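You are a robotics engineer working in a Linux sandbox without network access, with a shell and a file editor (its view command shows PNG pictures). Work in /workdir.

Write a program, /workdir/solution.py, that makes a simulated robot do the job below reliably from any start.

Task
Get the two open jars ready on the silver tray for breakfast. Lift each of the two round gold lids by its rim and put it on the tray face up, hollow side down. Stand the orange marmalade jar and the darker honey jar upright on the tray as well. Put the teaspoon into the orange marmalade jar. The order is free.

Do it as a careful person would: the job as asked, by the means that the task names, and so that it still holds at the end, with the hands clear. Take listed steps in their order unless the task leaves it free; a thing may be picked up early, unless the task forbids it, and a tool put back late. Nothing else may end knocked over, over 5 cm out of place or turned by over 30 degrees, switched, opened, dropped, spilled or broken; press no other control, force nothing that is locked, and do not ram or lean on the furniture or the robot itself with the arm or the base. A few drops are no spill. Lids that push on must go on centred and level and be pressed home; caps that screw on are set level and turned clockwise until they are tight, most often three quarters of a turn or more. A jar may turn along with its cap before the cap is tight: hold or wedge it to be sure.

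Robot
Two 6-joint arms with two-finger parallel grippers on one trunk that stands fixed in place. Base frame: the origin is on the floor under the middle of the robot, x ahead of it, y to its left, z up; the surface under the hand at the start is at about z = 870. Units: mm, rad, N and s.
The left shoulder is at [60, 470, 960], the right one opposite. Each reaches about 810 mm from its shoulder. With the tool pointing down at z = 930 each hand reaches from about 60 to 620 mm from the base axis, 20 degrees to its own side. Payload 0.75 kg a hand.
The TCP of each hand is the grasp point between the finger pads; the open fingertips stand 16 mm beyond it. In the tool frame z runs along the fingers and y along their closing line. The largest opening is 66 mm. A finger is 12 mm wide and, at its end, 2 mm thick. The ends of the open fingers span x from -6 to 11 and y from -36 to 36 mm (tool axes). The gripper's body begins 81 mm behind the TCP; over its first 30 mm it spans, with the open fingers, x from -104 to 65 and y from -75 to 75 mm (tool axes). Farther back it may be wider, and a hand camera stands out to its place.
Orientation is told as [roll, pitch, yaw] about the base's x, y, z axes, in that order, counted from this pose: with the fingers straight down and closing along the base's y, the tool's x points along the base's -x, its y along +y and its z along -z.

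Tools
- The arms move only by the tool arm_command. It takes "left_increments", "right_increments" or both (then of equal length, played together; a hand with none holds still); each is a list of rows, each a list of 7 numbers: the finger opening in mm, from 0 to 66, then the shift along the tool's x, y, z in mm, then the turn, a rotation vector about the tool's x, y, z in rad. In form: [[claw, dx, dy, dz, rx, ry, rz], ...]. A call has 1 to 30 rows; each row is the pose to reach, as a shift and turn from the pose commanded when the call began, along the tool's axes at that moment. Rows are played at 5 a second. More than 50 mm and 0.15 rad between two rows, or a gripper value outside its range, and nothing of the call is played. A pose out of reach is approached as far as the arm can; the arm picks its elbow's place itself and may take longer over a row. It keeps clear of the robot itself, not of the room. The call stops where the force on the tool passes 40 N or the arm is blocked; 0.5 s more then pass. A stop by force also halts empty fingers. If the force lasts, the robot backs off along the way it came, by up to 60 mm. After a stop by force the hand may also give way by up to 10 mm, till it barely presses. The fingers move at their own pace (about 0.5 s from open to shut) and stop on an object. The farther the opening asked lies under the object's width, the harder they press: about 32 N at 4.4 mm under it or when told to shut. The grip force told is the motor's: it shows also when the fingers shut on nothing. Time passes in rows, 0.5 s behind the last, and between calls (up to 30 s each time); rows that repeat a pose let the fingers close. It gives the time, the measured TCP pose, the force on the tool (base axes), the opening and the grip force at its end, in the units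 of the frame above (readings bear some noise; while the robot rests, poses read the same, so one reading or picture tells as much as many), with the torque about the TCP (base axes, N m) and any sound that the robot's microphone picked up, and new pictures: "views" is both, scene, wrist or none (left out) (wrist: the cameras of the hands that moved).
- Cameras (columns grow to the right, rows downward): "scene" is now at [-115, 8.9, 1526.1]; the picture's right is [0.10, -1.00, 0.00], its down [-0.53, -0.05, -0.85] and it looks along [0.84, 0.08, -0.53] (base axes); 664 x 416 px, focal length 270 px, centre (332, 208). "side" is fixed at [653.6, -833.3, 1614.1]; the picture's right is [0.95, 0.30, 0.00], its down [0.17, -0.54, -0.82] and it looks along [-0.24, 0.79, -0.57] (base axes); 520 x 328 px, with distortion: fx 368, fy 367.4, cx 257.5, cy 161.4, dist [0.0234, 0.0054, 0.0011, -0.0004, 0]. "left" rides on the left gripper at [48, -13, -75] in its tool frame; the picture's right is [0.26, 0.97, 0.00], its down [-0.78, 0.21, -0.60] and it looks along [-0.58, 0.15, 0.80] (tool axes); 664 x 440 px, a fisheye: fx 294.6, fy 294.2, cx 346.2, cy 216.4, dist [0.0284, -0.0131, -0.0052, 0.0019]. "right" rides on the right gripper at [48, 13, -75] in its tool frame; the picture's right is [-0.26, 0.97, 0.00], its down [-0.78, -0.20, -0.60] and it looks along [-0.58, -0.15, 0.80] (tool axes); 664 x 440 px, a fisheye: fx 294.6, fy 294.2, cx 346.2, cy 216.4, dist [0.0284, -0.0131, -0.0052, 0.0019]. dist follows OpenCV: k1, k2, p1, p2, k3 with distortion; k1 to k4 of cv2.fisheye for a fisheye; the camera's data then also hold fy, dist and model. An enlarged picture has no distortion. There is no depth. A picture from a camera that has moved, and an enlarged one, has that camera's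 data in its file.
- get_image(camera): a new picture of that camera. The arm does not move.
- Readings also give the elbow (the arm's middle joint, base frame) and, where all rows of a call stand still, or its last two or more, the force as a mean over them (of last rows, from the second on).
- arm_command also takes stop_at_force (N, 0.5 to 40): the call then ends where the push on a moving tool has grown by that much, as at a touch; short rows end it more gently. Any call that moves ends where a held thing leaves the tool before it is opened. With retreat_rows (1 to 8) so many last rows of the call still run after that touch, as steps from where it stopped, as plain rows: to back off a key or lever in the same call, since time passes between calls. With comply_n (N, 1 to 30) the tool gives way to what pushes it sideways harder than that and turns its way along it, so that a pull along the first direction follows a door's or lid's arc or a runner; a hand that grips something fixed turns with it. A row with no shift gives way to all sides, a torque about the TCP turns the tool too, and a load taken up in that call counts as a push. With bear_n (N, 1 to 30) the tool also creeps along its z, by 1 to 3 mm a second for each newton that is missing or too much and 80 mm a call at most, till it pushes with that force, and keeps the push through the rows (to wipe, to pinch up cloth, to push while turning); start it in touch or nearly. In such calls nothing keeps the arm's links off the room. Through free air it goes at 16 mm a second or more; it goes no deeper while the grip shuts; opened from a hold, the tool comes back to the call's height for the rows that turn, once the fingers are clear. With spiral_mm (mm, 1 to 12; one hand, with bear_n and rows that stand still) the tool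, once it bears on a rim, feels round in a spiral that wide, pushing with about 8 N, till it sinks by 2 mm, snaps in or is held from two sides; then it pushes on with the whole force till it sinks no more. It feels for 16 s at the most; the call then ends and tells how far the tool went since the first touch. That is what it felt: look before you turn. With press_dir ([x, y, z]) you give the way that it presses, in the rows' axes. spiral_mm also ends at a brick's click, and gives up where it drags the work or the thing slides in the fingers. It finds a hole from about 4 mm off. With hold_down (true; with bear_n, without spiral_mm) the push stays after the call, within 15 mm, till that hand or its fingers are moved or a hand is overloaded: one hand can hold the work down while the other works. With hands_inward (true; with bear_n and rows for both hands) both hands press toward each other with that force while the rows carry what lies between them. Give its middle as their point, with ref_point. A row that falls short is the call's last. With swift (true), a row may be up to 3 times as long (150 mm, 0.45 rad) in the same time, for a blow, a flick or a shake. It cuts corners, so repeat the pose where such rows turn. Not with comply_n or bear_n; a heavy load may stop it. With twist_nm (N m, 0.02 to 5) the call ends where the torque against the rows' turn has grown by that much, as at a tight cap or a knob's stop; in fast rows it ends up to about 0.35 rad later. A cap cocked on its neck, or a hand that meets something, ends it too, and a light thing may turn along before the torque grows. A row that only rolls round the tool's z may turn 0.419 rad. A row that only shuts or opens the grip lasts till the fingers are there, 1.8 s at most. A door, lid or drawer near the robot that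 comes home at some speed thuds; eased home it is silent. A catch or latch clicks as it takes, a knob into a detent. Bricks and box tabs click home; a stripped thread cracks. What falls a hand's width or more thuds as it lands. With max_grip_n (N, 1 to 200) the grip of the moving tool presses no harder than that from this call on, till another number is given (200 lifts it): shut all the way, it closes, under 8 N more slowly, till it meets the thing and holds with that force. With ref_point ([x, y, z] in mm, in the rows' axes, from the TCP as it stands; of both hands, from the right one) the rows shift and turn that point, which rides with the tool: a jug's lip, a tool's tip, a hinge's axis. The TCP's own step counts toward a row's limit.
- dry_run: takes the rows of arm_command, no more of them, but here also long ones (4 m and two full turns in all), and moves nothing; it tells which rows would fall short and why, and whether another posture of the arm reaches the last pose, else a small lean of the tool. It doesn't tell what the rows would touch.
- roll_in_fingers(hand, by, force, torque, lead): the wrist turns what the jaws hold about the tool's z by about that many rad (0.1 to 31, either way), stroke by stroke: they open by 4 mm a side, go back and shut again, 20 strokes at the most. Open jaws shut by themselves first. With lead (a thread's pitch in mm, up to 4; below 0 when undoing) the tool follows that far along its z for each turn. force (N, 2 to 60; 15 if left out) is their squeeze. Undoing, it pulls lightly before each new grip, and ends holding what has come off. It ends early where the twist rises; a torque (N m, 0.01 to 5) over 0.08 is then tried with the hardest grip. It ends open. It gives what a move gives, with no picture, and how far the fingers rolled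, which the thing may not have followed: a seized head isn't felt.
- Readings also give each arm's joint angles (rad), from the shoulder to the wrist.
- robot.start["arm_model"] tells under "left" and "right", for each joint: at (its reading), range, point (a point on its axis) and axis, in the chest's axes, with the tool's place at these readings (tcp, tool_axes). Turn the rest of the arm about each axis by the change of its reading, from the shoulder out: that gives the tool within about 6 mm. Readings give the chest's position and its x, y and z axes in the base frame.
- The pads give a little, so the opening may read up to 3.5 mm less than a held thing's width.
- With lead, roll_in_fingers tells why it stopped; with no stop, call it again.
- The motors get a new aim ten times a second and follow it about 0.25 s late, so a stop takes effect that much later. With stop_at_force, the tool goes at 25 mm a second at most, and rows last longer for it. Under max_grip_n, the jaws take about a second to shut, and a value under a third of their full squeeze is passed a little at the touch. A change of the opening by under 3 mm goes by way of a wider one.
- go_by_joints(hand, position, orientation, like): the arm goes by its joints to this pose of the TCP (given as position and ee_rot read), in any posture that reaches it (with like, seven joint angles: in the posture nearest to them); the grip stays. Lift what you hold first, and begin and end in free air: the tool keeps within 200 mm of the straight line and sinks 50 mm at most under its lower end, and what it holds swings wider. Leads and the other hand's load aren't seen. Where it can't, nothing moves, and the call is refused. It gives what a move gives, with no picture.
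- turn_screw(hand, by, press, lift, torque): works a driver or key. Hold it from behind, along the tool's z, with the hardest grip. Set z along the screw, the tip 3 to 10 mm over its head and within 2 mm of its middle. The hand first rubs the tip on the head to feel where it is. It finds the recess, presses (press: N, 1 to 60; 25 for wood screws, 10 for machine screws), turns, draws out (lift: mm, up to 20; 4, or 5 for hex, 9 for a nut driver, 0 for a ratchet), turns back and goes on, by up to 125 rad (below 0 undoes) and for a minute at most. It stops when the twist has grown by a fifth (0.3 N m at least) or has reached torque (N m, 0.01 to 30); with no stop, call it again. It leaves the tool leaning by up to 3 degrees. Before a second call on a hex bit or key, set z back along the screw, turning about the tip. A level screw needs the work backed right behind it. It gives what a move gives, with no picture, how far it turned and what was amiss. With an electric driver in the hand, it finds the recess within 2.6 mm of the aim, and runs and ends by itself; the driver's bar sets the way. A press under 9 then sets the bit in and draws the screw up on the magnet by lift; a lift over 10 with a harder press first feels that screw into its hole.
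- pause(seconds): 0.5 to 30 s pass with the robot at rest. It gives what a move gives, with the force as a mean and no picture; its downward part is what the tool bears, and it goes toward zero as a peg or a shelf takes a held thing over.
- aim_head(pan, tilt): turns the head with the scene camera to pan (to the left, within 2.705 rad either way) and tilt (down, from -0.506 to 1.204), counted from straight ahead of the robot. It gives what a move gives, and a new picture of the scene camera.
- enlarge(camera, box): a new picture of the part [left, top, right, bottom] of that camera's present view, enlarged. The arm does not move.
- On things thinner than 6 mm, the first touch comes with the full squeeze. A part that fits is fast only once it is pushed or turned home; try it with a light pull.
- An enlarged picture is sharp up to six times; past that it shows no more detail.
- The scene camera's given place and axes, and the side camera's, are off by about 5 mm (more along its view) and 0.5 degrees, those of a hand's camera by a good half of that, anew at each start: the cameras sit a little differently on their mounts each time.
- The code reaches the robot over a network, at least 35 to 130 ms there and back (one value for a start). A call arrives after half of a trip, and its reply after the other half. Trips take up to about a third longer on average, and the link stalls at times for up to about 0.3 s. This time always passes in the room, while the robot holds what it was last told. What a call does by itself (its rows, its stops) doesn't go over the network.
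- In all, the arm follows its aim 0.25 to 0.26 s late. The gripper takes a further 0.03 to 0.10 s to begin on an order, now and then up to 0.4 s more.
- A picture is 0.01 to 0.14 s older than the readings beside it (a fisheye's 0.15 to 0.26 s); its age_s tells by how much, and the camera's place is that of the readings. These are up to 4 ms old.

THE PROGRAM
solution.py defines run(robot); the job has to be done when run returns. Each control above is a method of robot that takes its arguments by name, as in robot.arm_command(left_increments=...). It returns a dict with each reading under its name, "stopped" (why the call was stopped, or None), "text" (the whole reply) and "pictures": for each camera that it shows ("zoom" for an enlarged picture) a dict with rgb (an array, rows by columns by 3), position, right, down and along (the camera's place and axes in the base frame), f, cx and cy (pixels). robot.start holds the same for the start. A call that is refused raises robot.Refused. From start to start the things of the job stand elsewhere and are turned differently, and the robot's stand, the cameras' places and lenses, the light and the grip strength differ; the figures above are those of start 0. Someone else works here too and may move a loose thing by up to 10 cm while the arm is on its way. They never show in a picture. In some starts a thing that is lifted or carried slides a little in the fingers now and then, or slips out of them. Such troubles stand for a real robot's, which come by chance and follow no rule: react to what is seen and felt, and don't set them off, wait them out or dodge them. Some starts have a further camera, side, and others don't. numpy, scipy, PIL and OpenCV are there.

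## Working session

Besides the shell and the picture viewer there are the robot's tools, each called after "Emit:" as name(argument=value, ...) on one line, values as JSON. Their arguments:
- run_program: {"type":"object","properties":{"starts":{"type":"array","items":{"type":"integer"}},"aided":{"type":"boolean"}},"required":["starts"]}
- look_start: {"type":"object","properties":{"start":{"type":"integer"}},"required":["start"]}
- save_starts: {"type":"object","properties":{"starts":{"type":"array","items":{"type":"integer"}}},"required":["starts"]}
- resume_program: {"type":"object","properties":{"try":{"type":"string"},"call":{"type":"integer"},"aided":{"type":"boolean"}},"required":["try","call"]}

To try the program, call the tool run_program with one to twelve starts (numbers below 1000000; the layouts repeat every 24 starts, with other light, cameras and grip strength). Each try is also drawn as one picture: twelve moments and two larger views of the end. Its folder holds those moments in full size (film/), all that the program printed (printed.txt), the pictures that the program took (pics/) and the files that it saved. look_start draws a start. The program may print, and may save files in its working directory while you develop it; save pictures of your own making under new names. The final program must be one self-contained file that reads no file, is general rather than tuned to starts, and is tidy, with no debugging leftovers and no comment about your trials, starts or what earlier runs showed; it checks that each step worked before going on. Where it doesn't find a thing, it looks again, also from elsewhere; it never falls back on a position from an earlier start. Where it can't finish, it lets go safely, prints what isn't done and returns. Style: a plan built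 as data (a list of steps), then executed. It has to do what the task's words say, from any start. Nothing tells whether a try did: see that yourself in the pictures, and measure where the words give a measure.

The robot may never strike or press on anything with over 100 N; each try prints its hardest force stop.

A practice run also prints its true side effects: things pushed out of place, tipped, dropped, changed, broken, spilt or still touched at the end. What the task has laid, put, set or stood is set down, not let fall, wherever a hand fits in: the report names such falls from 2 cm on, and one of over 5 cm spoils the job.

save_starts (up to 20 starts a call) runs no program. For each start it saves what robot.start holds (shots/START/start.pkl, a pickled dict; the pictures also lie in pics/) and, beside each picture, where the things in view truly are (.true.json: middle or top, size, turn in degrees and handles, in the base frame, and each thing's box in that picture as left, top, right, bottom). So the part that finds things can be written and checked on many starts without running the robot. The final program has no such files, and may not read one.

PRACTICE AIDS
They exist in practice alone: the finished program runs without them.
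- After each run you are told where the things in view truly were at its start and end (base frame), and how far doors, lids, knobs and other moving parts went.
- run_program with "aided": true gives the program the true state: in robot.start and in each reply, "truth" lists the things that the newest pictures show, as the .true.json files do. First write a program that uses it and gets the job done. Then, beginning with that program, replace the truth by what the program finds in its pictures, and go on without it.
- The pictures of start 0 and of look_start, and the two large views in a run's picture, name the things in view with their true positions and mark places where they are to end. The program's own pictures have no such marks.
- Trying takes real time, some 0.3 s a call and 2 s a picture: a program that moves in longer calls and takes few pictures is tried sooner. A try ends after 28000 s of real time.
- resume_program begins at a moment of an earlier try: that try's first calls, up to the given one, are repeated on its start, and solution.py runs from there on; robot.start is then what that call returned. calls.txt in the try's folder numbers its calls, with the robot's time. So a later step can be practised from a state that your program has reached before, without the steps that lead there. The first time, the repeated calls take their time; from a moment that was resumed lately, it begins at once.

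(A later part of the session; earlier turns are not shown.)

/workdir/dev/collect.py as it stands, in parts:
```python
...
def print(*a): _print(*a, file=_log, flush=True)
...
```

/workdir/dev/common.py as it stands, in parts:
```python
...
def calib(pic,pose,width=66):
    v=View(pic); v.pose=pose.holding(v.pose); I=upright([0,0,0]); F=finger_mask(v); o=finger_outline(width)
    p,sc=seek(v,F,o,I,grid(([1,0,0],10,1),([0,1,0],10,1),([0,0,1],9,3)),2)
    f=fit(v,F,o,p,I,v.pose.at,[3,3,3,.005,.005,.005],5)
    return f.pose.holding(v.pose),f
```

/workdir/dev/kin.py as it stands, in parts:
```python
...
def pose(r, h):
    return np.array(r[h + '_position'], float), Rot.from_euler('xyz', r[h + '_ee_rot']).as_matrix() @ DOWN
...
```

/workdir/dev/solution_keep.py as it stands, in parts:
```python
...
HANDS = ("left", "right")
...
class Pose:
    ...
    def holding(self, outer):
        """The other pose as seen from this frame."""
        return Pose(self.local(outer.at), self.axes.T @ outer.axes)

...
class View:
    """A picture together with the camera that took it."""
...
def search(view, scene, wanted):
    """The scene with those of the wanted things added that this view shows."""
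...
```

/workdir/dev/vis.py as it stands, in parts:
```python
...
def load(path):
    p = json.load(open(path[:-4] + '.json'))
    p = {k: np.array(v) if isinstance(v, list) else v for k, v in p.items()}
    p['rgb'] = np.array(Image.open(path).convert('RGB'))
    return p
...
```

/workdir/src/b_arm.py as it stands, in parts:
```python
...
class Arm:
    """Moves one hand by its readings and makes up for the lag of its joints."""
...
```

```bash
cd /workdir && cat runs/021_start4/log.txt | cut -c1-260; cat dev/common.py dev/fake.py dev/sh2.py dev/sum.py dev/ev7.py dev/ev5.py
```

```text
  7    12 scene tra [560. -60.][0. 0.] cup [841. -16.] tea [340.  93.][0. 0.] mar [579. 256.][0. 0.] hon [ 639. -460.][0. 0.] fir [470. 200.][0. 0.] sec [ 470. -320.][0. 0.]
  7    12 STEP first lid left 35 0.0 0 [532.  24. 870.]
 10    27  sight first lid sup 1.00 vis 1.00 cov 0.97 at [472.9 191.7 876.2] moved [ 2.9 -8.3  6.2] tilt [-2.   2.1] mount 0.00 true [470.0, 200.0] foot [870.0, 884.0] tilt 0 yaw -180.0
 12    29  sight first lid sup 0.97 vis 1.00 cov 0.98 at [472.6 194.  874.7] moved [-0.2  2.2 -1.4] tilt [-1.9  2. ] mount 0.00 true [470.0, 200.0] foot [870.0, 884.0] tilt 0 yaw -180.0
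 14    30  sight first lid sup 0.96 vis 1.00 cov 0.96 at [468.3 201.  876.4] moved [-4.4  7.   1.7] tilt [-1.8  2.1] mount 0.93 true [470.0, 200.0] foot [870.0, 884.0] tilt 0 yaw -180.0
 16    31  sight first lid sup 0.96 vis 1.00 cov 0.94 at [468.1 201.1 877. ] moved [-0.2  0.1  0.6] tilt [-1.7  2.1] mount 0.95 true [470.0, 200.0] foot [870.0, 884.0] tilt 0 yaw -180.0
 17    33   grasp err [-0.1  0.2 -0.5] deg [ 0.1  0.3 -0. ] w 65.8 F [-11.6   0.9   3.4] q [-0.58, 0.22, 2.0, -0.0, 0.28, -0.06]
 19    36   gripped err [ 0.  -0.3 -0.2] deg [ 0.   0.3 -0.1] w 60.0 F [ 1.1 -1.9  1.5] q [-0.58, 0.22, 2.0, 0.0, 0.28, -0.06]
 20    37   lifted err [ 0.5  0.1 -1.7] deg [-0.2  0.4 -0.3] w 60.0 F [ -0.   -0.4 -10.4] q [-0.58, 0.16, 1.95, 0.01, 0.39, -0.06]
 20    37   look lifted true [471.0, 199.0] foot [904.0, 918.0] tilt 0 yaw 180.0
 21    42   carried err [-0.7  0.2  0.5] deg [-0.1 -0.   0.2] w 60.0 F [-22.3   1.   -1.5] q [-0.76, 0.65, 1.16, -0.0, 0.69, -0.07]
 21    42   look carried true [534.0, 26.0] foot [907.0, 921.0] tilt 1 yaw 171.0
 27    50   touch [  1.9  -2.3  -7.6 -10.8 -12.8 -12.8]
 28    51   down err [ 1.4 -0.  -0.2] deg [-0.1 -0.8 -0.1] w 60.0 F [-3.3 -0.3 -3.2] q [-0.76, 0.68, 1.22, 0.0, 0.58, -0.07]
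 28    51   look down true [534.0, 24.0] foot [874.0, 888.0] tilt 0 yaw 171.0
 37    65 scene tra [560. -60.][0. 0.] cup [841. -16.] tea [340.  93.][0. 0.] mar [579. 256.][0. 0.] hon [ 639. -460.][0. 0.] fir [534.  24.][0. 0.] sec [ 470. -320.][0. 0.]
 37    65 STEP honey jar right 45 0.0 0 [ 602. -172.  870.]
 40    71  sight honey jar sup 0.97 vis 0.98 cov 0.65 at [ 636.8 -460.   866.7] moved [-2.2  0.  -3.3] tilt [-0.9 -1.2] mount 0.97 true [639.0, -460.0] foot [870.0, 966.0] tilt 0 yaw 69.0
 42    73  sight honey jar sup 0.83 vis 0.91 cov 0.66 at [ 638.6 -461.3  867.3] moved [ 1.8 -1.4  0.6] tilt [-1.2 -1. ] mount 0.98 true [639.0, -460.0] foot [870.0, 966.0] tilt 0 yaw 69.0
 44    75  sight honey jar sup 0.81 vis 0.81 cov 0.61 at [ 639.6 -461.6  867.8] moved [ 1.1 -0.2  0.5] tilt [-1.6 -0.8] mount 0.98 true [639.0, -460.0] foot [870.0, 966.0] tilt 0 yaw 69.0
 45    78   grasp err [-0.5 -0.6  0.5] deg [ 0.2 -0.2  0.1] w 66.0 F [-16.8   1.4   0.3] q [0.01, 0.33, 1.67, -0.01, 0.32, 0.02]
 47    80   gripped err [-0.  -0.5  1.6] deg [ 0.3 -0.4  0. ] w 55.9 F [-3.8 -0.3 -0.8] q [0.01, 0.33, 1.67, -0.01, 0.32, 0.02]
 48    82   lifted err [0.2 0.3 0.8] deg [ 0.1 -0.1 -0.2] w 52.3 F [-10.9  -0.8 -12.1] q [0.01, 0.33, 1.49, 0.0, 0.51, 0.02]
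 48    82   look lifted true [656.0, -461.0] foot [915.0, 1013.0] tilt 1 yaw 71.0
 50    90   carried err [ 0.3 -0.5  0.7] deg [ 0.  -0.1 -0.1] w 52.3 F [-15.7  -0.8  -3.9] q [0.5, 0.45, 1.31, -0.0, 0.57, 0.02]
 50    90   look carried true [613.0, -167.0] foot [915.0, 1012.0] tilt 1 yaw 99.0
 55    97   touch [ 1.5 -3.1 -6.7 -7.1 -7.3]
 56    98   down err [-8.8  1.6  4.8] deg [ 0.6 -1.9 -0.3] w 52.3 F [ 3.3  0.5 -1.7] q [0.5, 0.44, 1.47, -0.0, 0.38, 0.03]
 56    98   look down true [604.0, -168.0] foot [874.0, 970.0] tilt 0 yaw 99.0
 65   112 scene tra [560. -60.][0. 0.] cup [841. -15.] tea [340.  93.][0. 0.] mar [579. 256.][0. 0.] hon [ 604. -168.][0. 0.] fir [534.  24.][0. 0.] sec [ 470. -320.][0. 0.]
 65   112 STEP second lid right 25 0.0 0 [ 504. -172.  870.]
 68   118  sight second lid sup 0.97 vis 1.00 cov 0.94 at [ 469.4 -320.7  867.3] moved [-0.6 -0.7 -2.7] tilt [ 0.6 -1.1] mount 0.98 true [470.0, -320.0] foot [870.0, 884.0] tilt 0 yaw -180.0
 70   120  sight second lid sup 0.93 vis 1.00 cov 0.96 at [ 470.3 -321.5  867.3] moved [ 0.9 -0.7 -0. ] tilt [ 0.6 -1.1] mount 0.98 true [470.0, -320.0] foot [870.0, 884.0] tilt 0 yaw -180.0
 72   122  sight second lid sup 0.91 vis 1.00 cov 0.98 at [ 471.  -321.9  868.1] moved [ 0.7 -0.5  0.9] tilt [ 0.7 -1.1] mount 0.98 true [470.0, -320.0] foot [870.0, 884.0] tilt 0 yaw -180.0
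 73   124   grasp err [-0.3  0.2  0.2] deg [0.1 0.  0.1] w 66.1 F [-12.9  -1.6   2.2] q [0.34, 0.16, 2.04, -0.0, 0.52, 0.05]
 75   126   gripped err [0.1 0.2 0.5] deg [ 0.1 -0.1  0.1] w 58.3 F [ 1.3  0.4 -0.1] q [0.34, 0.16, 2.04, -0.0, 0.52, 0.05]
 76   128   lifted err [-0.9  0.3 -2.4] deg [0.1 0.1 0.1] w 58.3 F [  0.5  -0.9 -10.9] q [0.35, 0.1, 1.99, -0.0, 0.63, 0.05]
 76   128   look lifted true [469.0, -320.0] foot [904.0, 918.0] tilt 0 yaw 180.0
 77   132   carried err [-1.1  1.  -0.5] deg [-0.   0.1  0. ] w 58.3 F [-10.7  -0.6   0.8] q [0.59, 0.38, 1.56, 0.0, 0.77, 0.05]
 77   132   look carried true [503.0, -171.0] foot [906.0, 920.0] tilt 0 yaw -167.0
 83   140   touch [  0.8  -3.1  -5.8 -10.7 -12.3 -12.4]
 84   141   down err [ 2.3  0.2 -0.4] deg [ 0.1 -1.  -0. ] w 58.1 F [-0.6 -0.1 -1.8] q [0.59, 0.43, 1.61, -0.0, 0.66, 0.05]
 84   141   look down true [505.0, -168.0] foot [874.0, 888.0] tilt 0 yaw -170.0
 93   153 scene tra [560. -60.][0. 0.] cup [841. -15.] tea [340.  93.][0. 0.] mar [579. 256.][0. 0.] hon [ 604. -168.][0. 0.] fir [534.  24.][0. 0.] sec [ 505. -168.][0. 0.]
 93   153 STEP marmalade jar left 65 0.0 0 [504. -60. 870.]
 96   161  sight marmalade jar sup 0.61 vis 0.75 cov 0.39 at [581.2 257.2 883.5] moved [ 2.2  1.2 13.5] tilt [-3.7  2.6] mount 0.95 true [579.0, 256.0] foot [870.0, 973.0] tilt 0 yaw -62.0
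 98   163  sight marmalade jar sup 0.45 vis 0.69 cov 0.34 at [587.3 257.5 892.2] moved [6.  0.3 8.7] tilt [-5.8  2.9] mount 0.95 true [579.0, 256.0] foot [870.0, 973.0] tilt 0 yaw -62.0
101   170 TROUBLE the left hand does not see the marmalade jar where it was
106   176 scene tra [560. -60.][0. 0.] cup [841. -15.] tea [340.  93.][0. 0.] mar [579. 256.][0. 0.] hon [ 604. -168.][0. 0.] fir [534.  24.][0. 0.] sec [ 505. -168.][0. 0.]
106   176 STEP marmalade jar left 65 0.0 0 [504. -60. 870.]
109   184  sight marmalade jar sup 0.64 vis 0.75 cov 0.38 at [581.5 257.4 883.3] moved [ 2.5  1.4 13.3] tilt [-3.6  2.6] mount 0.95 true [579.0, 256.0] foot [870.0, 973.0] tilt 0 yaw -62.0
111   186  sight marmalade jar sup 0.46 vis 0.69 cov 0.33 at [588.7 256.4 892.6] moved [ 7.2 -1.1  9.3] tilt [-6.9  2.8] mount 0.95 true [579.0, 256.0] foot [870.0, 973.0] tilt 0 yaw -62.0
114   192 TROUBLE the left hand does not see the marmalade jar where it was
119   198 scene tra [560. -60.][0. 0.] cup [841. -16.] tea [340.  93.][0. 0.] mar [579. 256.][0. 0.] hon [ 604. -168.][0. 0.] fir [534.  24.][0. 0.] sec [ 505. -168.][0. 0.]
119   198 STEP marmalade jar left 65 0.0 0 [504. -60. 870.]
122   207  sight marmalade jar sup 0.60 vis 0.75 cov 0.37 at [582.4 258.1 883.5] moved [ 3.4  2.1 13.5] tilt [-3.9  2.5] mount 0.95 true [579.0, 256.0] foot [870.0, 973.0] tilt 0 yaw -62.0
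124   208  sight marmalade jar sup 0.63 vis 0.65 cov 0.39 at [585.3 256.8 885.4] moved [ 2.9 -1.3  1.8] tilt [-6.   2.6] mount 0.95 true [579.0, 256.0] foot [870.0, 973.0] tilt 0 yaw -62.0
126   211  sight marmalade jar sup 0.55 vis 0.64 cov 0.28 at [583.1 259.8 881.5] moved [-2.2  2.9 -3.9] tilt [-4.9  2.3] mount 0.95 true [579.0, 256.0] foot [870.0, 973.0] tilt 0 yaw -62.0
128   212  sight marmalade jar sup 0.59 vis 0.66 cov 0.18 at [583.  259.7 880.7] moved [-0.2 -0.  -0.8] tilt [-4.6  2.4] mount 0.95 true [579.0, 256.0] foot [870.0, 973.0] tilt 0 yaw -62.0
129   215   grasp err [ 0.4 -0.5 -0.1] deg [-0.2 -0.1 -0.2] w 66.1 F [-14.8  -1.2   1.7] q [-0.37, 0.24, 2.01, 0.0, -0.33, -0.05]
131   218   gripped err [ 1.1 -0.   0.8] deg [-0.1 -0.2 -0.2] w 55.9 F [ 1.6 -0.6 -0.9] q [-0.37, 0.24, 2.01, 0.01, -0.33, -0.05]
132   220   lifted err [ 1.  -1.2  4.4] deg [-0.1 -0.6 -0.1] w 54.4 F [-11.1   0.4 -10.1] q [-0.38, 0.24, 1.8, -0.0, -0.12, -0.05]
132   220   look lifted true [610.0, 243.0] foot [922.0, 1027.0] tilt 1 yaw -61.0
134   228   carried err [ 0.4 -0.3  0.9] deg [ 0.1 -0.3  0.2] w 54.1 F [-22.1  -0.   -6.5] q [-0.86, 0.59, 1.24, -0.01, 0.09, -0.05]
134   228   look carried true [517.0, -67.0] foot [919.0, 1023.0] tilt 1 yaw -88.0
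139   237   touch [14.2 14.6  8.3  3.8  6.2]
140   238   down err [-0.5 -0.7 43.2] deg [-0.2  0.6 -0.6] w 54.1 F [-25.3  -2.4  -6.9] q [-0.86, 0.6, 1.24, 0.01, 0.1, -0.05]
140   238   look down true [517.0, -66.0] foot [915.0, 1019.0] tilt 1 yaw -88.0
149   253 scene tra [560. -60.][0. 0.] cup [841. -16.] tea [340.  93.][0. 0.] mar [502. -66.][0. 0.] hon [ 604. -168.][0. 0.] fir [534.  24.][0. 0.] sec [ 505. -168.][0. 0.]
149   253 STEP teaspoon left 0 0.0 0.0 None
152   265  sight marmalade jar sup 0.83 vis 1.00 cov 0.75 at [495.  -71.3 883.6] moved [-7.  -5.3 13.6] tilt [-0.4  2.2] mount 1.00 true [502.0, -66.0] foot [874.0, 977.0] tilt 0 yaw -88.0
154   267  sight marmalade jar sup 0.87 vis 1.00 cov 0.80 at [496.  -75.2 886.2] moved [ 1.  -3.9  2.6] tilt [-3.1  2.5] mount 1.00 true [502.0, -66.0] foot [874.0, 977.0] tilt 0 yaw -88.0
159   276  spoon 0.69 [332.  82. 872.] moved [ -8. -11.   2.] yaw -157.3 true [340.0, 93.0] foot [870.0, 884.0] tilt 0 yaw -159.0
161   278  spoon 0.71 [335.  86. 874.] moved [3. 4. 2.] yaw -157.3 true [340.0, 93.0] foot [870.0, 884.0] tilt 0 yaw -159.0
169   289   touch [ -0.6  -2.6  -6.8 -11.4 -14.6 -17.4 -17.5 -17.6]
171   291 MOVED teaspoon [340.0, 93.0, 877.0] -> [341.0, 90.0, 877.0] yaw -159.0 -> -159.0 tilt 13
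171   291   spoon gripped err [ 2.9 -0.4  2. ] deg [-0.1 -1.2 -0.1] w 0.0 F [-2.7  1.  -0.3] q [-0.87, 0.51, 1.4, 0.0, 1.21, 1.88]
172   293   look spoon lifted true [341.0, 90.0] foot [867.0, 888.0] tilt 13 yaw -159.0
176   299   look spoon left true [341.0, 90.0] foot [867.0, 888.0] tilt 13 yaw -159.0
176   299 TROUBLE the teaspoon is not in the left hand
182   310 scene tra [560. -60.][0. 0.] cup [841. -15.] tea [341.  90.][0. 0.] mar [502. -66.][0. 0.] hon [ 604. -168.][0. 0.] fir [534.  24.][0. 0.] sec [ 505. -168.][0. 0.]
182   310 STEP teaspoon left 0 0.0 0.0 None
185   323  sight marmalade jar sup 0.83 vis 1.00 cov 0.76 at [495.5 -71.1 884.2] moved [-6.5 -5.1 14.2] tilt [-0.3  2. ] mount 1.00 true [502.0, -66.0] foot [874.0, 977.0] tilt 0 yaw -88.0
187   324  sight marmalade jar sup 0.88 vis 1.00 cov 0.79 at [496.1 -74.6 886.3] moved [ 0.6 -3.5  2.1] tilt [-3.   2.5] mount 1.00 true [502.0, -66.0] foot [874.0, 977.0] tilt 0 yaw -88.0
192   333  spoon 0.64 [333.  78. 872.] moved [ -8. -12.   2.] yaw -155.6 true [341.0, 90.0] foot [867.0, 888.0] tilt 13 yaw -159.0
194   336  spoon 0.67 [333.  81. 872.] moved [0. 3. 0.] yaw -155.6 true [341.0, 90.0] foot [867.0, 888.0] tilt 13 yaw -159.0
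201   345   touch [  1.2  -2.8  -6.5 -11.1 -15.3 -15.4 -15.5]
203   347 MOVED teaspoon [341.0, 90.0, 877.0] -> [342.0, 88.0, 877.0] yaw -159.0 -> -159.0 tilt 8
203   347   spoon gripped err [ 1.7  0.4 -1. ] deg [-0.1 -0.9 -0.2] w 7.5 F [10.3  0.4  0.5] q [-0.88, 0.52, 1.4, 0.0, 1.2, 1.84]
204   349   look spoon lifted true [341.0, 89.0] foot [896.0, 915.0] tilt 9 yaw -159.0
207   357   pair true [528.0, -77.0] foot [1015.0, 1153.0] tilt 72 yaw 148.0
208   358   dip err [ 0.7 -0.6 -1.1] deg [0.1 0.1 0.1] w 7.5 F [28.3  0.9  3.1] q [-0.86, 0.58, 1.07, -0.0, 0.16, 2.97]
208   358   look dip true [519.0, -75.0] foot [989.0, 1127.0] tilt 72 yaw 147.0
209   360   dip err [-0.1 -0.1 -0.5] deg [-0.   0.1  0.2] w 7.5 F [25.8 -3.   0.2] q [-0.87, 0.57, 1.2, -0.0, 0.05, 2.97]
209   360   look dip true [509.0, -74.0] foot [956.0, 1094.0] tilt 72 yaw 147.0
210   363   dip err [ 1.2 -0.4  1.5] deg [ 0.  -0.1  0.1] w 7.5 F [ 4.1 -0.2  5.2] q [-0.88, 0.64, 1.31, -0.0, -0.14, 2.97]
210   363   look dip true [504.0, -76.0] foot [889.0, 1027.0] tilt 72 yaw 146.0
215   371   look spoon left true [505.0, -75.0] foot [874.0, 1013.0] tilt 72 yaw 155.0
221   384 scene tra [560. -60.][0. 0.] cup [841. -15.] tea [505. -75.][0. 0.] mar [502. -66.][0. 0.] hon [ 604. -168.][0. 0.] fir [534.  24.][0. 0.] sec [ 505. -168.][0. 0.]
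import sys,pickle,glob,os,time
DEBUG=[]
for f in sorted(glob.glob('/workdir/src/[a-z]_*.py')): exec(compile(open(f).read(),f,'exec'))
from PIL import Image
np.set_printoptions(precision=1,suppress=True,linewidth=200)
def draw(v,items,box=None,K=1,gain=1.2,base=None):
    im=np.clip(v.rgb*gain,0,255).astype(np.uint8) if base is None else np.repeat((base*200).astype(np.uint8)[...,None],3,2)
    im=cv2.resize(im,None,fx=K,fy=K,interpolation=cv2.INTER_CUBIC)
    for pts,col in items:
        for u in (v.pixels(pts)+.5)*K-.5:
            if np.all(np.abs(u)<5000): cv2.circle(im,(int(u[0]*16),int(u[1]*16)),12,col,-1,cv2.LINE_AA,4)
    if box is not None:
        im=np.pad(im,((600,600),(600,600),(0,0)))[600+int(box[1]*K):600+int(box[1]*K)+int(box[3]*K),600+int(box[0]*K):600+int(box[0]*K)+int(box[2]*K)]
    return im
def sheet(ims,cols,path='/workdir/dev/m.png'):
    h=max(i.shape[0] for i in ims);w=max(i.shape[1] for i in ims)
    W=np.zeros((h*((len(ims)+cols-1)//cols),w*cols,3),np.uint8)
    for k,i in enumerate(ims): W[h*(k//cols):h*(k//cols)+i.shape[0],w*(k%cols):w*(k%cols)+i.shape[1]]=i
    Image.fromarray(W).save(path)
def calib(pic,pose,width=66):
    v=View(pic); v.pose=pose.holding(v.pose); I=upright([0,0,0]); F=finger_mask(v); o=finger_outline(width)
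    p,sc=seek(v,F,o,I,grid(([1,0,0],10,1),([0,1,0],10,1),([0,0,1],9,3)),2)
    f=fit(v,F,o,p,I,v.pose.at,[3,3,3,.005,.005,.005],5)
    return f.pose.holding(v.pose),f
exec(open('/workdir/dev/common.py').read())
import json,re
def load_pic(path):
    d=json.load(open(path[:-3]+'json')); d['rgb']=np.array(Image.open(path).convert('RGB')); return d
_S=pickle.load(open('/workdir/shots/0/start.pkl','rb'))
class _R: start=_S
NOMINAL={h:Arm(_R,h).pose.holding(View(_S['pictures'][h]).pose) for h in HANDS}
class FakeHand(Hand):
    def __init__(s,hand): Hand.__init__(s,s,hand)
    start=_S
    def show(s,path,opening):
        s.pic=load_pic(path); s.pose=View(s.pic).pose.times(NOMINAL[s.hand].inverse()); s.opening=opening
    def get_image(s,camera): return {'pictures':{camera:s.pic}}
def run_pics(run):
    """(call number in log, hand, path) for wrist pictures"""
    calls=[l.split() for l in open(run+'/calls.txt')]
    gets=[int(c[0]) for c in calls if c[3]=='get_image']
    return sorted(glob.glob(run+'/pics/*left.png')+glob.glob(run+'/pics/*right.png'))
import sys,glob
from PIL import Image
cols=int(sys.argv[1]); K=float(sys.argv[2]); fs=[]
for a in sys.argv[3:]:
    r,s,calls=a.split(':')
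    fs+=['/workdir/runs/%s_start%s/v%03d.jpg'%(r,s,int(c)) for c in calls.split(',')]
w,h=int(664*K),int(440*K)
W=Image.new('RGB',(w*cols,h*((len(fs)+cols-1)//cols)))
for k,f in enumerate(fs): W.paste(Image.open(f).resize((w,h),Image.LANCZOS),(w*(k%cols),h*(k//cols)))
W.save('/workdir/dev/m.png')
import sys,glob,re
for r in sorted(glob.glob('/workdir/runs/'+sys.argv[1]+'*'),key=lambda r:int(r.split('start')[1])):
    L=open(r+'/log.txt').read().split('\n')
    steps=[l.split('STEP ')[1].split() for l in L if 'STEP' in l]
    print(r.split('/')[-1],'t',L[-2].split()[1] if L[-2].strip() else '?',' '.join(s[0][:3]+(s[2][0] if s[0]!='teaspoon' else s[1][0]).upper() for s in steps))
    for l in L:
        if re.search('TROUBLE|STOPPED|SOUND|Error|MOVED|NOTE',l): print('    ',l[:int(sys.argv[2]) if len(sys.argv)>2 else 150])
exec(open('/workdir/dev/fake.py').read())
ims=[]
def LOG(what,*a):
    if what=='held':
        view,pose,score,hand,mask=a; h=hand.pose.holding(pose)
        pv=np.degrees(np.arctan2(h.axes[2,0],-h.axes[0,0])); print('  pivot %.1f y %.0f score %.2f'%(pv,h.at[1],score))
        box=(250,110,170,260)
        ims.append(np.hstack([draw(view,[(pose.place(SPOON_PATTERN[0][SPOON_PATTERN[1]<0]),(0,255,0))],box),draw(view,[],box,base=mask)]))
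for run,hx in [(r,-40) for r in sorted(glob.glob('runs/019*'))]+[('runs/017_start0',-52),('runs/015_start0',-52)]:
    fs=[f for f in run_pics(run) if '000_' not in f]; side='left' if 'left' in fs[-1] else 'right'
    h=FakeHand(side); print(run,len(fs))
    if '019' in run: use=[(2,-40),(5,-40),(11,-52)]; h.show(fs[0],OPEN)
    elif '017' in run: use=[(5,-52),(6,-52),(7,-52)]; h.show(fs[2],OPEN)
    else: use=[(-3,-52),(-2,-52)]; h.show(fs[-8],OPEN)
    h.look()
    for k,hx in use:
        HANDLE=np.array([hx,0.,0.]); h.show(fs[k],0)
        try: h.sight_held_spoon()
        except Trouble as e: print(e)
sheet(ims,5)
exec(open('dev/common.py').read())
def report(tag,sc,truth):
    out=[]
    for n,tn in ((TRAY,'baking tray'),(MARMALADE_JAR,'orange marmalade jar'),('honey jar','honey jar'),('first lid','lid'),('second lid','lid'),(SPOON,'teaspoon')):
        if n not in sc: out.append(n[:3]+' MISSING'); continue
        c=[t for t in truth if t['name']==tn]
        if not c: out.append(n[:3]+' ?'); continue
        t=min(c,key=lambda t:apart(np.array(t['centre']),sc[n].at)); e=(sc[n].at-t['centre'])[:2]
        a=wrap(heading(sc[n].axes[:,0])-np.radians(t['yaw']))
        if n==TRAY: a=wrap(2*a)/2
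        out.append('%s %3d %3d'%(n[:3],*e)+(' %4.1f'%np.degrees(a) if n in (TRAY,SPOON) else ''))
    print(tag,' | '.join(out),'cup',sc['cup'].at[:2].round() if 'cup' in sc else None,*DEBUG); DEBUG.clear()
def overlay(v,sc):
    it=[(KINDS[n].shape.outline(p,v.pose.at)[0][::3],(0,255,0)) for n,p in sc.items() if n in KINDS]
    if TRAY in sc: it.append((sc[TRAY].place(TRAY_PATTERN[0][:66]),(0,255,255)))
    if SPOON in sc: it.append((sc[SPOON].place(SPOON_PATTERN[0][SPOON_PATTERN[1]<0][::2]),(255,0,0)))
    return it
if __name__=='__main__':
  ims=[]
  for run in sorted(glob.glob('runs/00[67]_*')):
    D=pickle.load(open(run+'/data.pkl','rb'))
    v=View(D[0]['pics']['scene']); t0=time.time()
    sc=search(v,{},(*TO_MOVE,SPOON)); report(run[5:]+' %.1fs'%(time.time()-t0),sc,D[0]['truth'])
    ims.append(draw(v,overlay(v,sc),(170,70,330,220),1.5))
  sheet(ims,4)
```

```bash
cd /workdir && python dev/sum.py 021 200; ls runs/021_start4 | head -80; du -sh runs; df -h . | tail -1
```

```text
021_start1 t 329 secR marL firL honR teaL teaL teaL teaL teaL teaL
     124   221 TROUBLE the left hand does not see the marmalade jar where it was
     133   243 TROUBLE the left hand does not see the marmalade jar where it was
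     142   264 TROUBLE the left hand does not see the marmalade jar where it was
     151   286 TROUBLE the left hand does not see the marmalade jar where it was
     160   307 TROUBLE the left hand does not see the marmalade jar where it was
     169   329 TROUBLE the left hand does not see the marmalade jar where it was
021_start2 t 322 honR secR firL marL marL marL marL marL marL marL
      98   177 TROUBLE the left hand does not see the marmalade jar where it was
     109   202 TROUBLE the left hand does not see the marmalade jar where it was
     120   226 TROUBLE the left hand does not see the marmalade jar where it was
     131   249 TROUBLE the left hand does not see the marmalade jar where it was
     142   274 TROUBLE the left hand does not see the marmalade jar where it was
     153   298 TROUBLE the left hand does not see the marmalade jar where it was
     164   322 TROUBLE the left hand does not see the marmalade jar where it was
021_start3 t 390 firR secR honR marL marL marL marR teaR
     107   181 TROUBLE the left hand does not see the marmalade jar where it was
     124   209 TROUBLE the left hand does not see the marmalade jar where it was
     204   349 MOVED teaspoon [310.0, -279.0, 877.0] -> [313.0, -280.0, 878.0] yaw 61.0 -> 62.0 tilt 5
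021_start4 t 384 firL honR secR marL marL marL teaL teaL
     101   170 TROUBLE the left hand does not see the marmalade jar where it was
     114   192 TROUBLE the left hand does not see the marmalade jar where it was
     171   291 MOVED teaspoon [340.0, 93.0, 877.0] -> [341.0, 90.0, 877.0] yaw -159.0 -> -159.0 tilt 13
     176   299 TROUBLE the teaspoon is not in the left hand
     203   347 MOVED teaspoon [341.0, 90.0, 877.0] -> [342.0, 88.0, 877.0] yaw -159.0 -> -159.0 tilt 8
021_start5 t 284 marL honR secR firL teaR
021_start6 t 331 honR marL secR firL firR teaL
021_start7 t 293 secR marL firL honR teaL
021_start8 t 310 marL marL marL marL marL marL marL marL marL marL
      13    33 TROUBLE the left hand does not see the marmalade jar where it was
      24    64 TROUBLE the left hand does not see the marmalade jar where it was
      35    95 TROUBLE the left hand does not see the marmalade jar where it was
      46   126 TROUBLE the left hand does not see the marmalade jar where it was
      57   157 TROUBLE the left hand does not see the marmalade jar where it was
      68   188 TROUBLE the left hand does not see the marmalade jar where it was
      79   218 TROUBLE the left hand does not see the marmalade jar where it was
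      90   249 TROUBLE the left hand does not see the marmalade jar where it was
     101   280 TROUBLE the left hand does not see the marmalade jar where it was
     112   310 TROUBLE the left hand does not see the marmalade jar where it was
calls.txt
film
film.png
h007.pkl
h007.png
h037.pkl
h037.png
h065.pkl
h065.png
h093.pkl
h093.png
h106.pkl
h106.png
h119.pkl
h119.png
h149.pkl
h149.png
h182.pkl
h182.png
h221.pkl
h221.png
joints.txt
log.txt
p207.pkl
pics
printed.txt
solution.py
v010.jpg
v012.jpg
v014.jpg
v016.jpg
v040.jpg
v042.jpg
v044.jpg
v068.jpg
v070.jpg
v072.jpg
v096.jpg
v098.jpg
v109.jpg
v111.jpg
v122.jpg
v124.jpg
v126.jpg
v128.jpg
v152.jpg
v154.jpg
v159.jpg
v161.jpg
v176.jpg
v185.jpg
v187.jpg
v192.jpg
v194.jpg
v207.jpg
v215.jpg
676M	runs
/dev/vda        252G  2.3G   79G   3% /
```

```bash
cd /workdir && awk '$1>=129 && $1<=146' runs/021_start4/joints.txt; awk '$1>=48 && $1<=58' runs/021_start4/joints.txt; sed -n 130,146p runs/021_start4/calls.txt | cut -c1-200; grep -h touch runs/021*/log.txt | cut -c1-100
```

```text
129 l n11 q  -374   243  2010     5  -328   -49 | lag     0     6    11     5     5     0 | z 978.3 F [-14.8  -1.2   1.7]
130 l n 2 q  -374   243  2009     4  -327   -48 | lag     0    21     5     0     5     1 | z 978.5 F [-2.1 -1.7 -3.4]
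131 l n 4 q  -373   243  2008     7  -327   -46 | lag     2    21     3     2     4     3 | z 979.2 F [ 1.6 -0.6 -0.9]
132 l n 9 q  -377   239  1802    -1  -125   -50 | lag     1    32    17    -1     8    -4 | z 1033.6 F [-11.1   0.3 -10.1]
134 l n34 q  -862   593  1235    -8    92   -48 | lag     1    19    23    -6     4     2 | z 1030.1 F [-22.1  -0.1  -6.5]
135 l n 8 q  -858   596  1302    -4    22   -49 | lag     4    47   -48     4    71    -1 | z 1009.4 F [14.2 -0.7 -2.8]
136 l n 8 q  -857   596  1306    -2    11   -48 | lag     1    44   -54     2    73     0 | z 1009.8 F [12.7 -1.4 -2.4]
137 l n10 q  -858   596  1327     0    -6   -49 | lag    -1    44   -49     3    70     0 | z 1003.5 F [13.   0.  -1.6]
138 l n 9 q  -863   596  1343     2   -24   -48 | lag     0    44   -47     7    67     1 | z 999.0 F [13.3 -1.  -3.5]
139 l n 9 q  -861   596  1331     0    -5   -48 | lag     9    44   -73    12   100     0 | z 1001.4 F [-12.9   1.4 -10.1]
140 l n 2 q  -859   596  1237     6    97   -46 | lag     1    29   -87     6   106     2 | z 1026.4 F [-25.3  -2.4  -6.9]
141 l n 4 q  -859   595  1234     7    95   -44 | lag     2    28   -90     7   104     4 | z 1029.2 F [-10.6  -0.1  -2. ]
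142 l n 9 q  -857   477  1282    15   162   -47 | lag     2    62  -116     8   105    -3 | z 1074.6 F [24.1 -0.5  2.2]
143 l n 6 q  -852   225  1530    21   170   -44 | lag     5    61  -117    12   106    -2 | z 1114.7 F [19.6 -0.   3.8]
144 l n 6 q  -849    28  1591    27   301   -46 | lag     9    60  -115    17    86    -2 | z 1175.3 F [17.8 -0.7  3.1]
145 l n23 q   462  -221  1373    -1  1983   -35 | lag   -41    81  -145    -1    89   -37 | z 1188.0 F [ 8.9 -2.   4.3]
48 r n 9 q    12   331  1489     1   507    23 | lag    -2    39    21     2     8     1 | z 1013.3 F [-10.9  -0.8 -12.1]
50 r n31 q   496   446  1309     0   571    19 | lag    -4    16    21     0     6     2 | z 1013.2 F [-15.7  -0.8  -3.9]
51 r n 8 q   496   444  1426     0   451    16 | lag     0    39     5     0    14    -4 | z 980.0 F [12.9 -1.  -0.6]
52 r n 4 q   496   444  1444    -4   431    21 | lag     1    40     8    -3     9     1 | z 975.4 F [13.7 -0.3 -2.4]
53 r n 3 q   499   443  1459     0   415    21 | lag    -1    39    10    -1     6     0 | z 971.8 F [13.6 -1.3 -2.4]
54 r n 3 q   500   444  1465     1   400    31 | lag     0    14     1    -2     5     9 | z 971.4 F [ 9.6 -0.5  5.5]
55 r n 5 q   499   444  1473    -1   376    30 | lag    -1    11     0    -4    -6    10 | z 971.2 F [12.2 -0.2  8.5]
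56 r n 2 q   498   444  1473    -3   376    32 | lag    -1    26     7    -2     3     2 | z 971.3 F [ 3.3  0.5 -1.7]
57 r n 4 q   498   443  1476    -4   370    36 | lag    -1    25    10    -3    -4     6 | z 971.4 F [7.  1.  2.5]
58 r n 9 q   498   324  1606    -6   359    39 | lag     0    47    -4    -2     6     3 | z 988.4 F [21.  -1.3 -1. ]
130 216.0 s arm_command
131 217.6 s arm_command
132 219.9 s arm_command
133 226.5 s arm_command
134 227.8 s arm_command
135 229.4 s arm_command
136 231.6 s arm_command
137 234.1 s arm_command
138 236.5 s arm_command
139 237.3 s arm_command
140 238.2 s arm_command
141 239.6 s arm_command
142 241.9 s arm_command
143 243.7 s arm_command
144 245.5 s arm_command
145 250.6 s arm_command
146 251.6 s go_by_joints
 27    51   touch [  1.5  -4.9  -7.7 -10.2 -12.6 -12.6]
 55   100   touch [  4.2  -2.2  -7.1 -10.1 -10.3 -10.5]
 84   148   touch [  1.1  -2.5  -5.7 -10.9 -13.2 -13.6 -13.5]
111   196   touch [ 2.2 -1.5 -5.8 -6.6 -6.9]
 26    55   touch [ 4.3 -4.9 -5.3 -5.5]
 54   100   touch [  1.1  -3.6  -6.2 -10.7 -12.1 -12.5]
 82   146   touch [  0.8  -4.   -6.9 -10.6 -10.8 -11.2]
 25    51   touch [  2.5  -2.3  -7.   -9.9 -10.3 -10.4]
 56    97   touch [  0.6  -3.   -6.8 -10.6 -13.2 -13.6 -13.6]
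 87   148   touch [  2.6  -2.8  -6.2  -9.1 -11.4 -11.1]
148   251   touch [  1.   -2.9  -5.5  -9.2 -13.4 -13.6 -13.5]
175   298   touch [ 3.5 -0.9 -3.4 -3.5 -3.7]
202   347   touch [ 0.4 -2.9 -3.  -3.2]
 27    50   touch [  1.9  -2.3  -7.6 -10.8 -12.8 -12.8]
 55    97   touch [ 1.5 -3.1 -6.7 -7.1 -7.3]
 83   140   touch [  0.8  -3.1  -5.8 -10.7 -12.3 -12.4]
139   237   touch [14.2 14.6  8.3  3.8  6.2]
169   289   touch [ -0.6  -2.6  -6.8 -11.4 -14.6 -17.4 -17.5 -17.6]
201   345   touch [  1.2  -2.8  -6.5 -11.1 -15.3 -15.4 -15.5]
 24    57   touch [ 2.3 -2.3 -4.5 -4.7]
 52   106   touch [  1.4  -1.2  -5.4 -10.3 -10.8 -11. ]
 79   147   touch [ 1.2 -3.7 -8.3 -8.7 -8.7]
110   193   touch [  2.1  -1.8  -6.2  -9.6 -12.5 -12.6 -13. ]
140   243   touch [  0.8  -3.5  -7.3 -11.1 -14.1 -14.1 -14.1]
 25    55   touch [ 1.1 -1.6 -5.4 -7.9 -7.9 -8. ]
 53   105   touch [ 2.  -2.6 -6.8 -9.3 -9.4 -9.6]
 81   148   touch [  0.3  -3.4  -8.3 -12.8 -13.  -13. ]
111   195   touch [  1.2  -3.7  -7.2 -10.8 -15.3 -18.2 -19.8 -19.8]
139   241   touch [ -0.1  -3.8  -7.7 -10.9 -11.5 -11.5]
168   290   touch [ -2.4  -4.4  -7.6  -9.4 -12.5 -12.6 -12.6]
 27    55   touch [  1.7  -2.9  -6.5 -11.4 -12.1 -12.1]
 57   108   touch [ 4.8 -1.7 -5.2 -6.8 -6.9]
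 85   152   touch [  1.1  -3.2  -7.6 -10.4 -11.8 -12. ]
115   204   touch [ 1.8 -1.3 -4.5 -4.4 -4.5]
145   254   touch [ -0.7  -2.8  -6.5 -13.  -15.1 -18.7 -18.9 -18.9]
```

```bash
cd /workdir && cp solution.py dev/solution_021.py && cat > solution.py <<'EOF'
def run(robot):
    print(robot.start["text"])
    print([k for k in robot.start])
EOF
ls runs | tail -12
```

```text
019_start2
019_start4
019_start6
020_start0
021_start1
021_start2
021_start3
021_start4
021_start5
021_start6
021_start7
021_start8
```

Emit:
resume_program(try="021_start4", call=135)

```text
start 4: the program ran to its end; ended at 229 s after 0 calls; force stops 0; side effects: jam is still touched; picture: runs/022_start4/film.png
truly, at the start (base frame, mm): lid middle [470.0, 200.0, 877.0], turned -180.0 degrees; baking tray middle [560.0, -60.0, 879.0], turned -90.0 degrees; lid middle [470.0, -320.0, 877.0], turned -180.0 degrees; honey jar middle [639.0, -460.0, 918.0], turned 69.0 degrees; orange marmalade jar middle [579.0, 256.0, 921.0], turned -62.0 degrees; teaspoon middle [340.0, 93.0, 877.0], turned -159.0 degrees
truly, at the end (base frame, mm): lid middle [534.0, 24.0, 881.0], turned 170.0 degrees; baking tray middle [560.0, -60.0, 879.0], turned -90.0 degrees; lid middle [505.0, -168.0, 881.0], turned -170.0 degrees; honey jar middle [604.0, -168.0, 922.0], turned 99.0 degrees; orange marmalade jar middle [513.0, -63.0, 949.0], turned -88.0 degrees; teaspoon middle [340.0, 93.0, 877.0], turned -159.0 degrees; red cup middle [850.0, -10.0, 940.0], turned -180.0 degrees; island upper wide drawer middle [565.0, -100.0, 599.0], slid to 0.0 (shut 0.0, open 430.0); hob power key middle [399.0, -925.0, 874.0], slid to -0.0 (shut 0.0, open 2.0)
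truly, parts that move: hob power key slides from 0 (shut) to 2 (open) mm: -0 at the start, -0 to -0 on the way, -0 at the end; island upper wide drawer slides from 0 (shut) to 430 (open) mm: 0 at the start, 0 to 0 on the way, 0 at the end
t: 229.4
left_position: [511.8, -51.6, 1009.6]
left_ee_rot: [-0.13, -1.218, -0.717]
left_contact_force: [8.6, -10.2, -3.3]
left_torque: [0.38, 0.38, 0.12]
left_gripper_width: 54.1
left_grip_force: 17.4
left_joint angles: [0.859, 0.599, 0.0, 1.299, -0.122, 0.023, 0.171]
left_elbow: [202.6, 303.2, 1173.9]
left hand out of reach, approached as far as the arm can: row 5 (row 5: the arm can't take that pose from this posture; short by 8.0 mm and 0.0 rad)
right_position: [288.8, -594.9, 1155.8]
right_ee_rot: [0.0, 0.011, -0.498]
right_contact_force: [0.4, 0.2, 0.5]
right_torque: [0.05, 0.0, 0.01]
right_gripper_width: 66.0
right_grip_force: 0.1
right_joint angles: [-0.501, -0.272, 0.0, 1.536, 0.0, 1.888, -0.003]
right_elbow: [41.5, -457.9, 1265.6]
left joints allow a turn about the tool's z of: [6.109, -3.316]
chest position: [0.0, -0.1, 959.9]
chest axes: [[1.0, 0.0, -0.0001], [0.0, 1.0, 0.0], [0.0001, 0.0, 1.0]]
head pan, tilt: [0.0, 0.757]
['stopped', 'text', 't', 'left_position', 'left_ee_rot', 'left_contact_force', 'left_torque', 'left_gripper_width', 'left_grip_force', 'left_joint angles', 'left_elbow', 'left hand out of reach, approached as far as the arm can', 'right_position', 'right_ee_rot', 'right_contact_force', 'right_torque', 'right_gripper_width', 'right_grip_force', 'right_joint angles', 'right_elbow', "left joints allow a turn about the tool's z of", 'chest position', 'chest axes', 'head pan, tilt', 'pictures', 'arm_model']
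```

```bash
cd /workdir && python - <<'EOF'
import pickle,glob,re
S=pickle.load(open('shots/0/start.pkl','rb'))
m=S['arm_model']['left']
print(m.keys() if isinstance(m,dict) else type(m))
for j in m['joints'] if 'joints' in m else m: print(j)
import numpy as np
for r in sorted(glob.glob('runs/02[01]*')):
    step=None
    for l in open(r+'/log.txt'):
        if 'STEP' in l: step=l.split('STEP ')[1].strip(); n=0
        if ' sight ' in l and 'jar' in l:
            n+=1
            g=re.search(r'sup (\S+) vis (\S+) cov (\S+) at \[(.*?)\] moved \[(.*?)\].*mount (\S+)',l)
            if n==1: print(); print(r[5:],step[:28],end=' | ')
            print(g.group(1),g.group(3),'%.0f'%float(g.group(4).split()[2]),end=' | ')
EOF
```

```text
dict_keys(['at', 'range', 'point', 'axis', 'slides', 'tcp', 'tool_axes'])
at
range
point
axis
slides
tcp
tool_axes

020_start0 teaspoon left 0 0.0 0.0 None | 0.83 0.82 867 | 0.81 0.82 866 | 
021_start1 marmalade jar left 55 0.0 0  | 0.71 0.47 868 | 0.63 0.39 869 | 0.58 0.34 870 | 
021_start1 honey jar right 55 0.0 0 [61 | 0.94 0.65 867 | 0.70 0.70 867 | 0.59 0.64 869 | 
021_start1 teaspoon left 0 0.0 0.0 None | 0.97 0.10 876 | 
021_start1 teaspoon left 0 0.0 0.0 None | 0.94 0.10 875 | 
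021_start1 teaspoon left 0 0.0 0.0 None | 0.99 0.10 876 | 
021_start1 teaspoon left 0 0.0 0.0 None | 0.97 0.12 875 | 
021_start1 teaspoon left 0 0.0 0.0 None | 0.99 0.11 876 | 
021_start1 teaspoon left 0 0.0 0.0 None | 0.99 0.11 876 | 
021_start2 honey jar right 45 0.0 0 [ 6 | 0.88 0.44 857 | 0.75 0.41 859 | 0.77 0.41 859 | 0.77 0.40 861 | 
021_start2 marmalade jar left 75 0.0 0  | 0.53 0.03 854 | 
021_start2 marmalade jar left 75 0.0 0  | 0.49 0.03 853 | 
021_start2 marmalade jar left 75 0.0 0  | 0.51 0.05 853 | 
021_start2 marmalade jar left 75 0.0 0  | 0.49 0.03 853 | 
021_start2 marmalade jar left 75 0.0 0  | 0.52 0.04 853 | 
021_start2 marmalade jar left 75 0.0 0  | 0.51 0.03 853 | 
021_start2 marmalade jar left 75 0.0 0  | 0.49 0.06 853 | 
021_start3 honey jar right 55 0.0 30 [  | 0.58 0.38 873 | 0.69 0.40 868 | 0.83 0.36 867 | 0.70 0.32 867 | 
021_start3 marmalade jar left 65 0.0 0  | 0.78 0.58 874 | 0.68 0.49 872 | 0.54 0.50 872 | 
021_start3 marmalade jar left 65 0.0 0  | 0.78 0.55 873 | 0.62 0.50 873 | 0.60 0.50 872 | 0.54 0.52 872 | 
021_start3 marmalade jar left 65 0.0 0  | 0.73 0.52 873 | 0.61 0.55 874 | 0.57 0.50 872 | 
021_start3 marmalade jar right 45 0.0 0 | 0.90 0.83 861 | 0.88 0.80 862 | 0.72 0.75 863 | 
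021_start3 teaspoon right 0 0.0 0.0 Non | 0.65 0.70 873 | 0.76 0.64 872 | 
021_start4 honey jar right 45 0.0 0 [ 6 | 0.97 0.65 867 | 0.83 0.66 867 | 0.81 0.61 868 | 
021_start4 marmalade jar left 65 0.0 0  | 0.61 0.39 884 | 0.45 0.34 892 | 
021_start4 marmalade jar left 65 0.0 0  | 0.64 0.38 883 | 0.46 0.33 893 | 
021_start4 marmalade jar left 65 0.0 0  | 0.60 0.37 884 | 0.63 0.39 885 | 0.55 0.28 882 | 0.59 0.18 881 | 
021_start4 teaspoon left 0 0.0 0.0 None | 0.83 0.75 884 | 0.87 0.80 886 | 
021_start4 teaspoon left 0 0.0 0.0 None | 0.83 0.76 884 | 0.88 0.79 886 | 
021_start5 marmalade jar left 65 0.0 0  | 0.69 0.36 864 | 0.57 0.23 864 | 0.61 0.20 864 | 
021_start5 honey jar right 45 0.0 0 [ 6 | 0.92 0.68 878 | 0.91 0.65 877 | 0.64 0.63 877 | 
021_start5 teaspoon right 0 0.0 0.0 Non | 0.95 0.50 884 | 0.76 0.47 884 | 
021_start6 honey jar right 45 0.0 0 [ 6 | 0.92 0.60 876 | 0.91 0.60 876 | 0.79 0.59 875 | 
021_start6 marmalade jar left 65 0.0 0  | 0.73 0.50 868 | 0.57 0.40 867 | 0.61 0.34 867 | 
021_start6 teaspoon left 0 0.0 0.0 None | 0.83 0.65 875 | 0.83 0.67 876 | 
021_start7 marmalade jar left 75 0.0 0  | 0.76 0.20 872 | 0.72 0.25 873 | 0.65 0.20 872 | 0.68 0.18 871 | 
021_start7 honey jar right 65 0.0 60 [  | 0.79 0.33 863 | 0.62 0.35 864 | 0.76 0.20 864 | 0.75 0.28 864 | 
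021_start7 teaspoon left 0 0.0 0.0 None | 0.99 0.77 880 | 0.67 0.78 881 | 
021_start8 marmalade jar left 75 0.0 0  | 0.36 0.24 874 | 
021_start8 marmalade jar left 75 0.0 0  | 0.36 0.23 873 | 
021_start8 marmalade jar left 75 0.0 0  | 0.40 0.22 873 | 
021_start8 marmalade jar left 75 0.0 0  | 0.38 0.23 873 | 
021_start8 marmalade jar left 75 0.0 0  | 0.40 0.24 873 | 
021_start8 marmalade jar left 75 0.0 0  | 0.39 0.20 875 | 
021_start8 marmalade jar left 75 0.0 0  | 0.38 0.24 873 | 
021_start8 marmalade jar left 75 0.0 0  | 0.39 0.24 872 | 
021_start8 marmalade jar left 75 0.0 0  | 0.37 0.24 873 | 
021_start8 marmalade jar left 75 0.0 0  | 0.35 0.21 874 | 
```

```bash
cd /workdir && cp dev/solution_021.py solution.py; python - <<'EOF'
import pickle
S=pickle.load(open('shots/0/start.pkl','rb'))
print(S['arm_model']['left']['range'])
EOF
cat > dev/ev8.py <<'EOF'
exec(open('/workdir/dev/fake.py').read())
for k in range(0,40):
    p='/workdir/shots/%d/start.pkl'%k
    if not os.path.exists(p): continue
    S=pickle.load(open(p,'rb'))
    class R: start=S
    out=[]
    for h in HANDS:
        a=Arm(R,h); m,f=calib(S['pictures'][h],a.pose); n=a.pose.holding(View(S['pictures'][h]).pose)
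        out.append('%s sup %.2f d %s'%(h[0],f.support,m.at-n.at))
    print(k,*out)
EOF
python dev/ev8.py; python dev/sh2.py 4 0.6 021:1:40,42,44 021:3:162,164,166 021:2:10,12,14 021:4:96,98,122
```

```text
[[-3.05433, 3.05433], [-1.81514, 1.22173], [0.0, 0.0], [0.03491, 3.10669], [-3.05433, 3.05433], [-1.8326, 2.19911], [-3.05433, 3.05433]]
0 l sup 0.98 d [0.5 0.5 0.4] r sup 0.50 d [-1.9  2.5 -1.3]
1 l sup 0.98 d [ 0.3  0.6 -1.1] r sup 1.00 d [-1.5  1.6 -1.5]
2 l sup 1.00 d [-0.8  2.9  0.7] r sup 1.00 d [ 1.   2.8 -0.3]
3 l sup 1.00 d [-3.5  0.2  4.9] r sup 1.00 d [ 3.2 -0.4 -0.8]
4 l sup 0.98 d [ 3.6  2.  -5.9] r sup 1.00 d [-3.8  1.6  1.3]
5 l sup 0.98 d [-5.8 -0.5  2.5] r sup 0.98 d [ 3.1  1.5 -4. ]
6 l sup 0.98 d [-3.6  2.1 -0.4] r sup 0.98 d [-0.4  1.2 -1.5]
7 l sup 0.98 d [-2.6  1.5  4.2] r sup 0.98 d [-7.   0.1  0.9]
8 l sup 1.00 d [ 0.5 -3.1 -0.3] r sup 0.73 d [ 0.3 -0.7  0.1]
9 l sup 1.00 d [-1.2  0.6  4.7] r sup 1.00 d [-1.5 -0.4 -2. ]
10 l sup 1.00 d [-3.4  1.3  2.8] r sup 1.00 d [ 0.5 -4.1  2.4]
11 l sup 1.00 d [ 1.6  2.1 -3.4] r sup 0.98 d [ 0.7 -1.5  3.4]
12 l sup 1.00 d [ 1.9  1.4 -0. ] r sup 1.00 d [-1.4  0.1 -0.9]
13 l sup 0.98 d [ 3.5 -0.2 -0.3] r sup 1.00 d [ 1.   3.  -6.8]
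14 l sup 0.98 d [-2.2  1.4  1.1] r sup 0.83 d [-2.   2.6 -1. ]
15 l sup 1.00 d [ 0.8 -1.6 -2.9] r sup 0.95 d [ 5.1  0.1 -0.9]
16 l sup 0.98 d [-5.   0.6  3.6] r sup 0.78 d [-2.1  1.5 -0.4]
17 l sup 1.00 d [-5.8  2.8  0.3] r sup 0.98 d [ 1.5 -1.3 -0.2]
18 l sup 1.00 d [ 4.4  2.7 -3.2] r sup 0.87 d [ 3.8 -0.6 -2.9]
19 l sup 0.97 d [ 0.9  1.9 -1.6] r sup 0.78 d [-3.7 -0.6  2. ]
20 l sup 1.00 d [-0.3  1.5  0.2] r sup 0.98 d [-0.6  0.9  2.2]
21 l sup 1.00 d [ 1.8 -2.5 -2.7] r sup 1.00 d [-4.4 -1.1  1.7]
22 l sup 1.00 d [ 3.1 -4.8 -2.9] r sup 0.55 d [-5.9 -1.1  0.1]
23 l sup 1.00 d [-0.9 -1.3 -2.1] r sup 1.00 d [-0.2 -0.6 -1.4]
24 l sup 0.98 d [ 1.1  1.6 -0.7] r sup 0.50 d [-0.8  2.4 -1.6]
25 l sup 0.98 d [-3.7  2.  -0.7] r sup 1.00 d [-0.7  1.3 -1.1]
26 l sup 1.00 d [1.3 1.4 2.6] r sup 1.00 d [ 3.2 -1.2  1.1]
27 l sup 1.00 d [-1.7  0.2  2.5] r sup 1.00 d [ 1.8 -0.8  1.8]
28 l sup 0.98 d [ 1.9  1.6 -0.2] r sup 0.98 d [ 1.2 -2.9 -5.6]
29 l sup 0.98 d [ 3.4 -0.5 -1.3] r sup 0.97 d [ 1.2  1.9 -2.7]
30 l sup 1.00 d [-1.3 -0.6  0.8] r sup 1.00 d [-1.2  2.5  2. ]
31 l sup 0.98 d [-1.2  1.   2.8] r sup 1.00 d [ 2.4  2.5 -2.6]
32 l sup 0.98 d [-3.  -2.1  2.8] r sup 0.83 d [-5.7 -3.  -0.8]
33 l sup 1.00 d [-2.  -2.4 -0.6] r sup 1.00 d [-0.1  4.9 -7.1]
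34 l sup 1.00 d [ 0.4  0.3 -1.5] r sup 1.00 d [-1.5  4.2 -5.2]
35 l sup 1.00 d [ 1.5 -1.8 -1.8] r sup 0.97 d [ 0.4  2.4 -0.2]
36 l sup 1.00 d [0.4 1.7 1.7] r sup 1.00 d [ 0.5  3.2 -4.7]
37 l sup 0.98 d [ 1.7 -2.9  0.1] r sup 1.00 d [ 1.4  4.6 -3.9]
38 l sup 0.98 d [ 2.1  0.9 -3.1] r sup 0.88 d [ 3.5  0.1 -3.2]
39 l sup 1.00 d [-0.8 -0.2  5.1] r sup 1.00 d [ 1.5 -1.3 -5.6]Traceback (most recent call last):
  File "/workdir/dev/sh2.py", line 9, in <module>
    for k,f in enumerate(fs): W.paste(Image.open(f).resize((w,h),Image.LANCZOS),(w*(k%cols),h*(k//cols)))
                                      ~~~~~~~~~~^^^
    fp = builtins.open(filename, "rb")
FileNotFoundError: [Errno 2] No such file or directory: '/workdir/runs/021_start3/v162.jpg'
```

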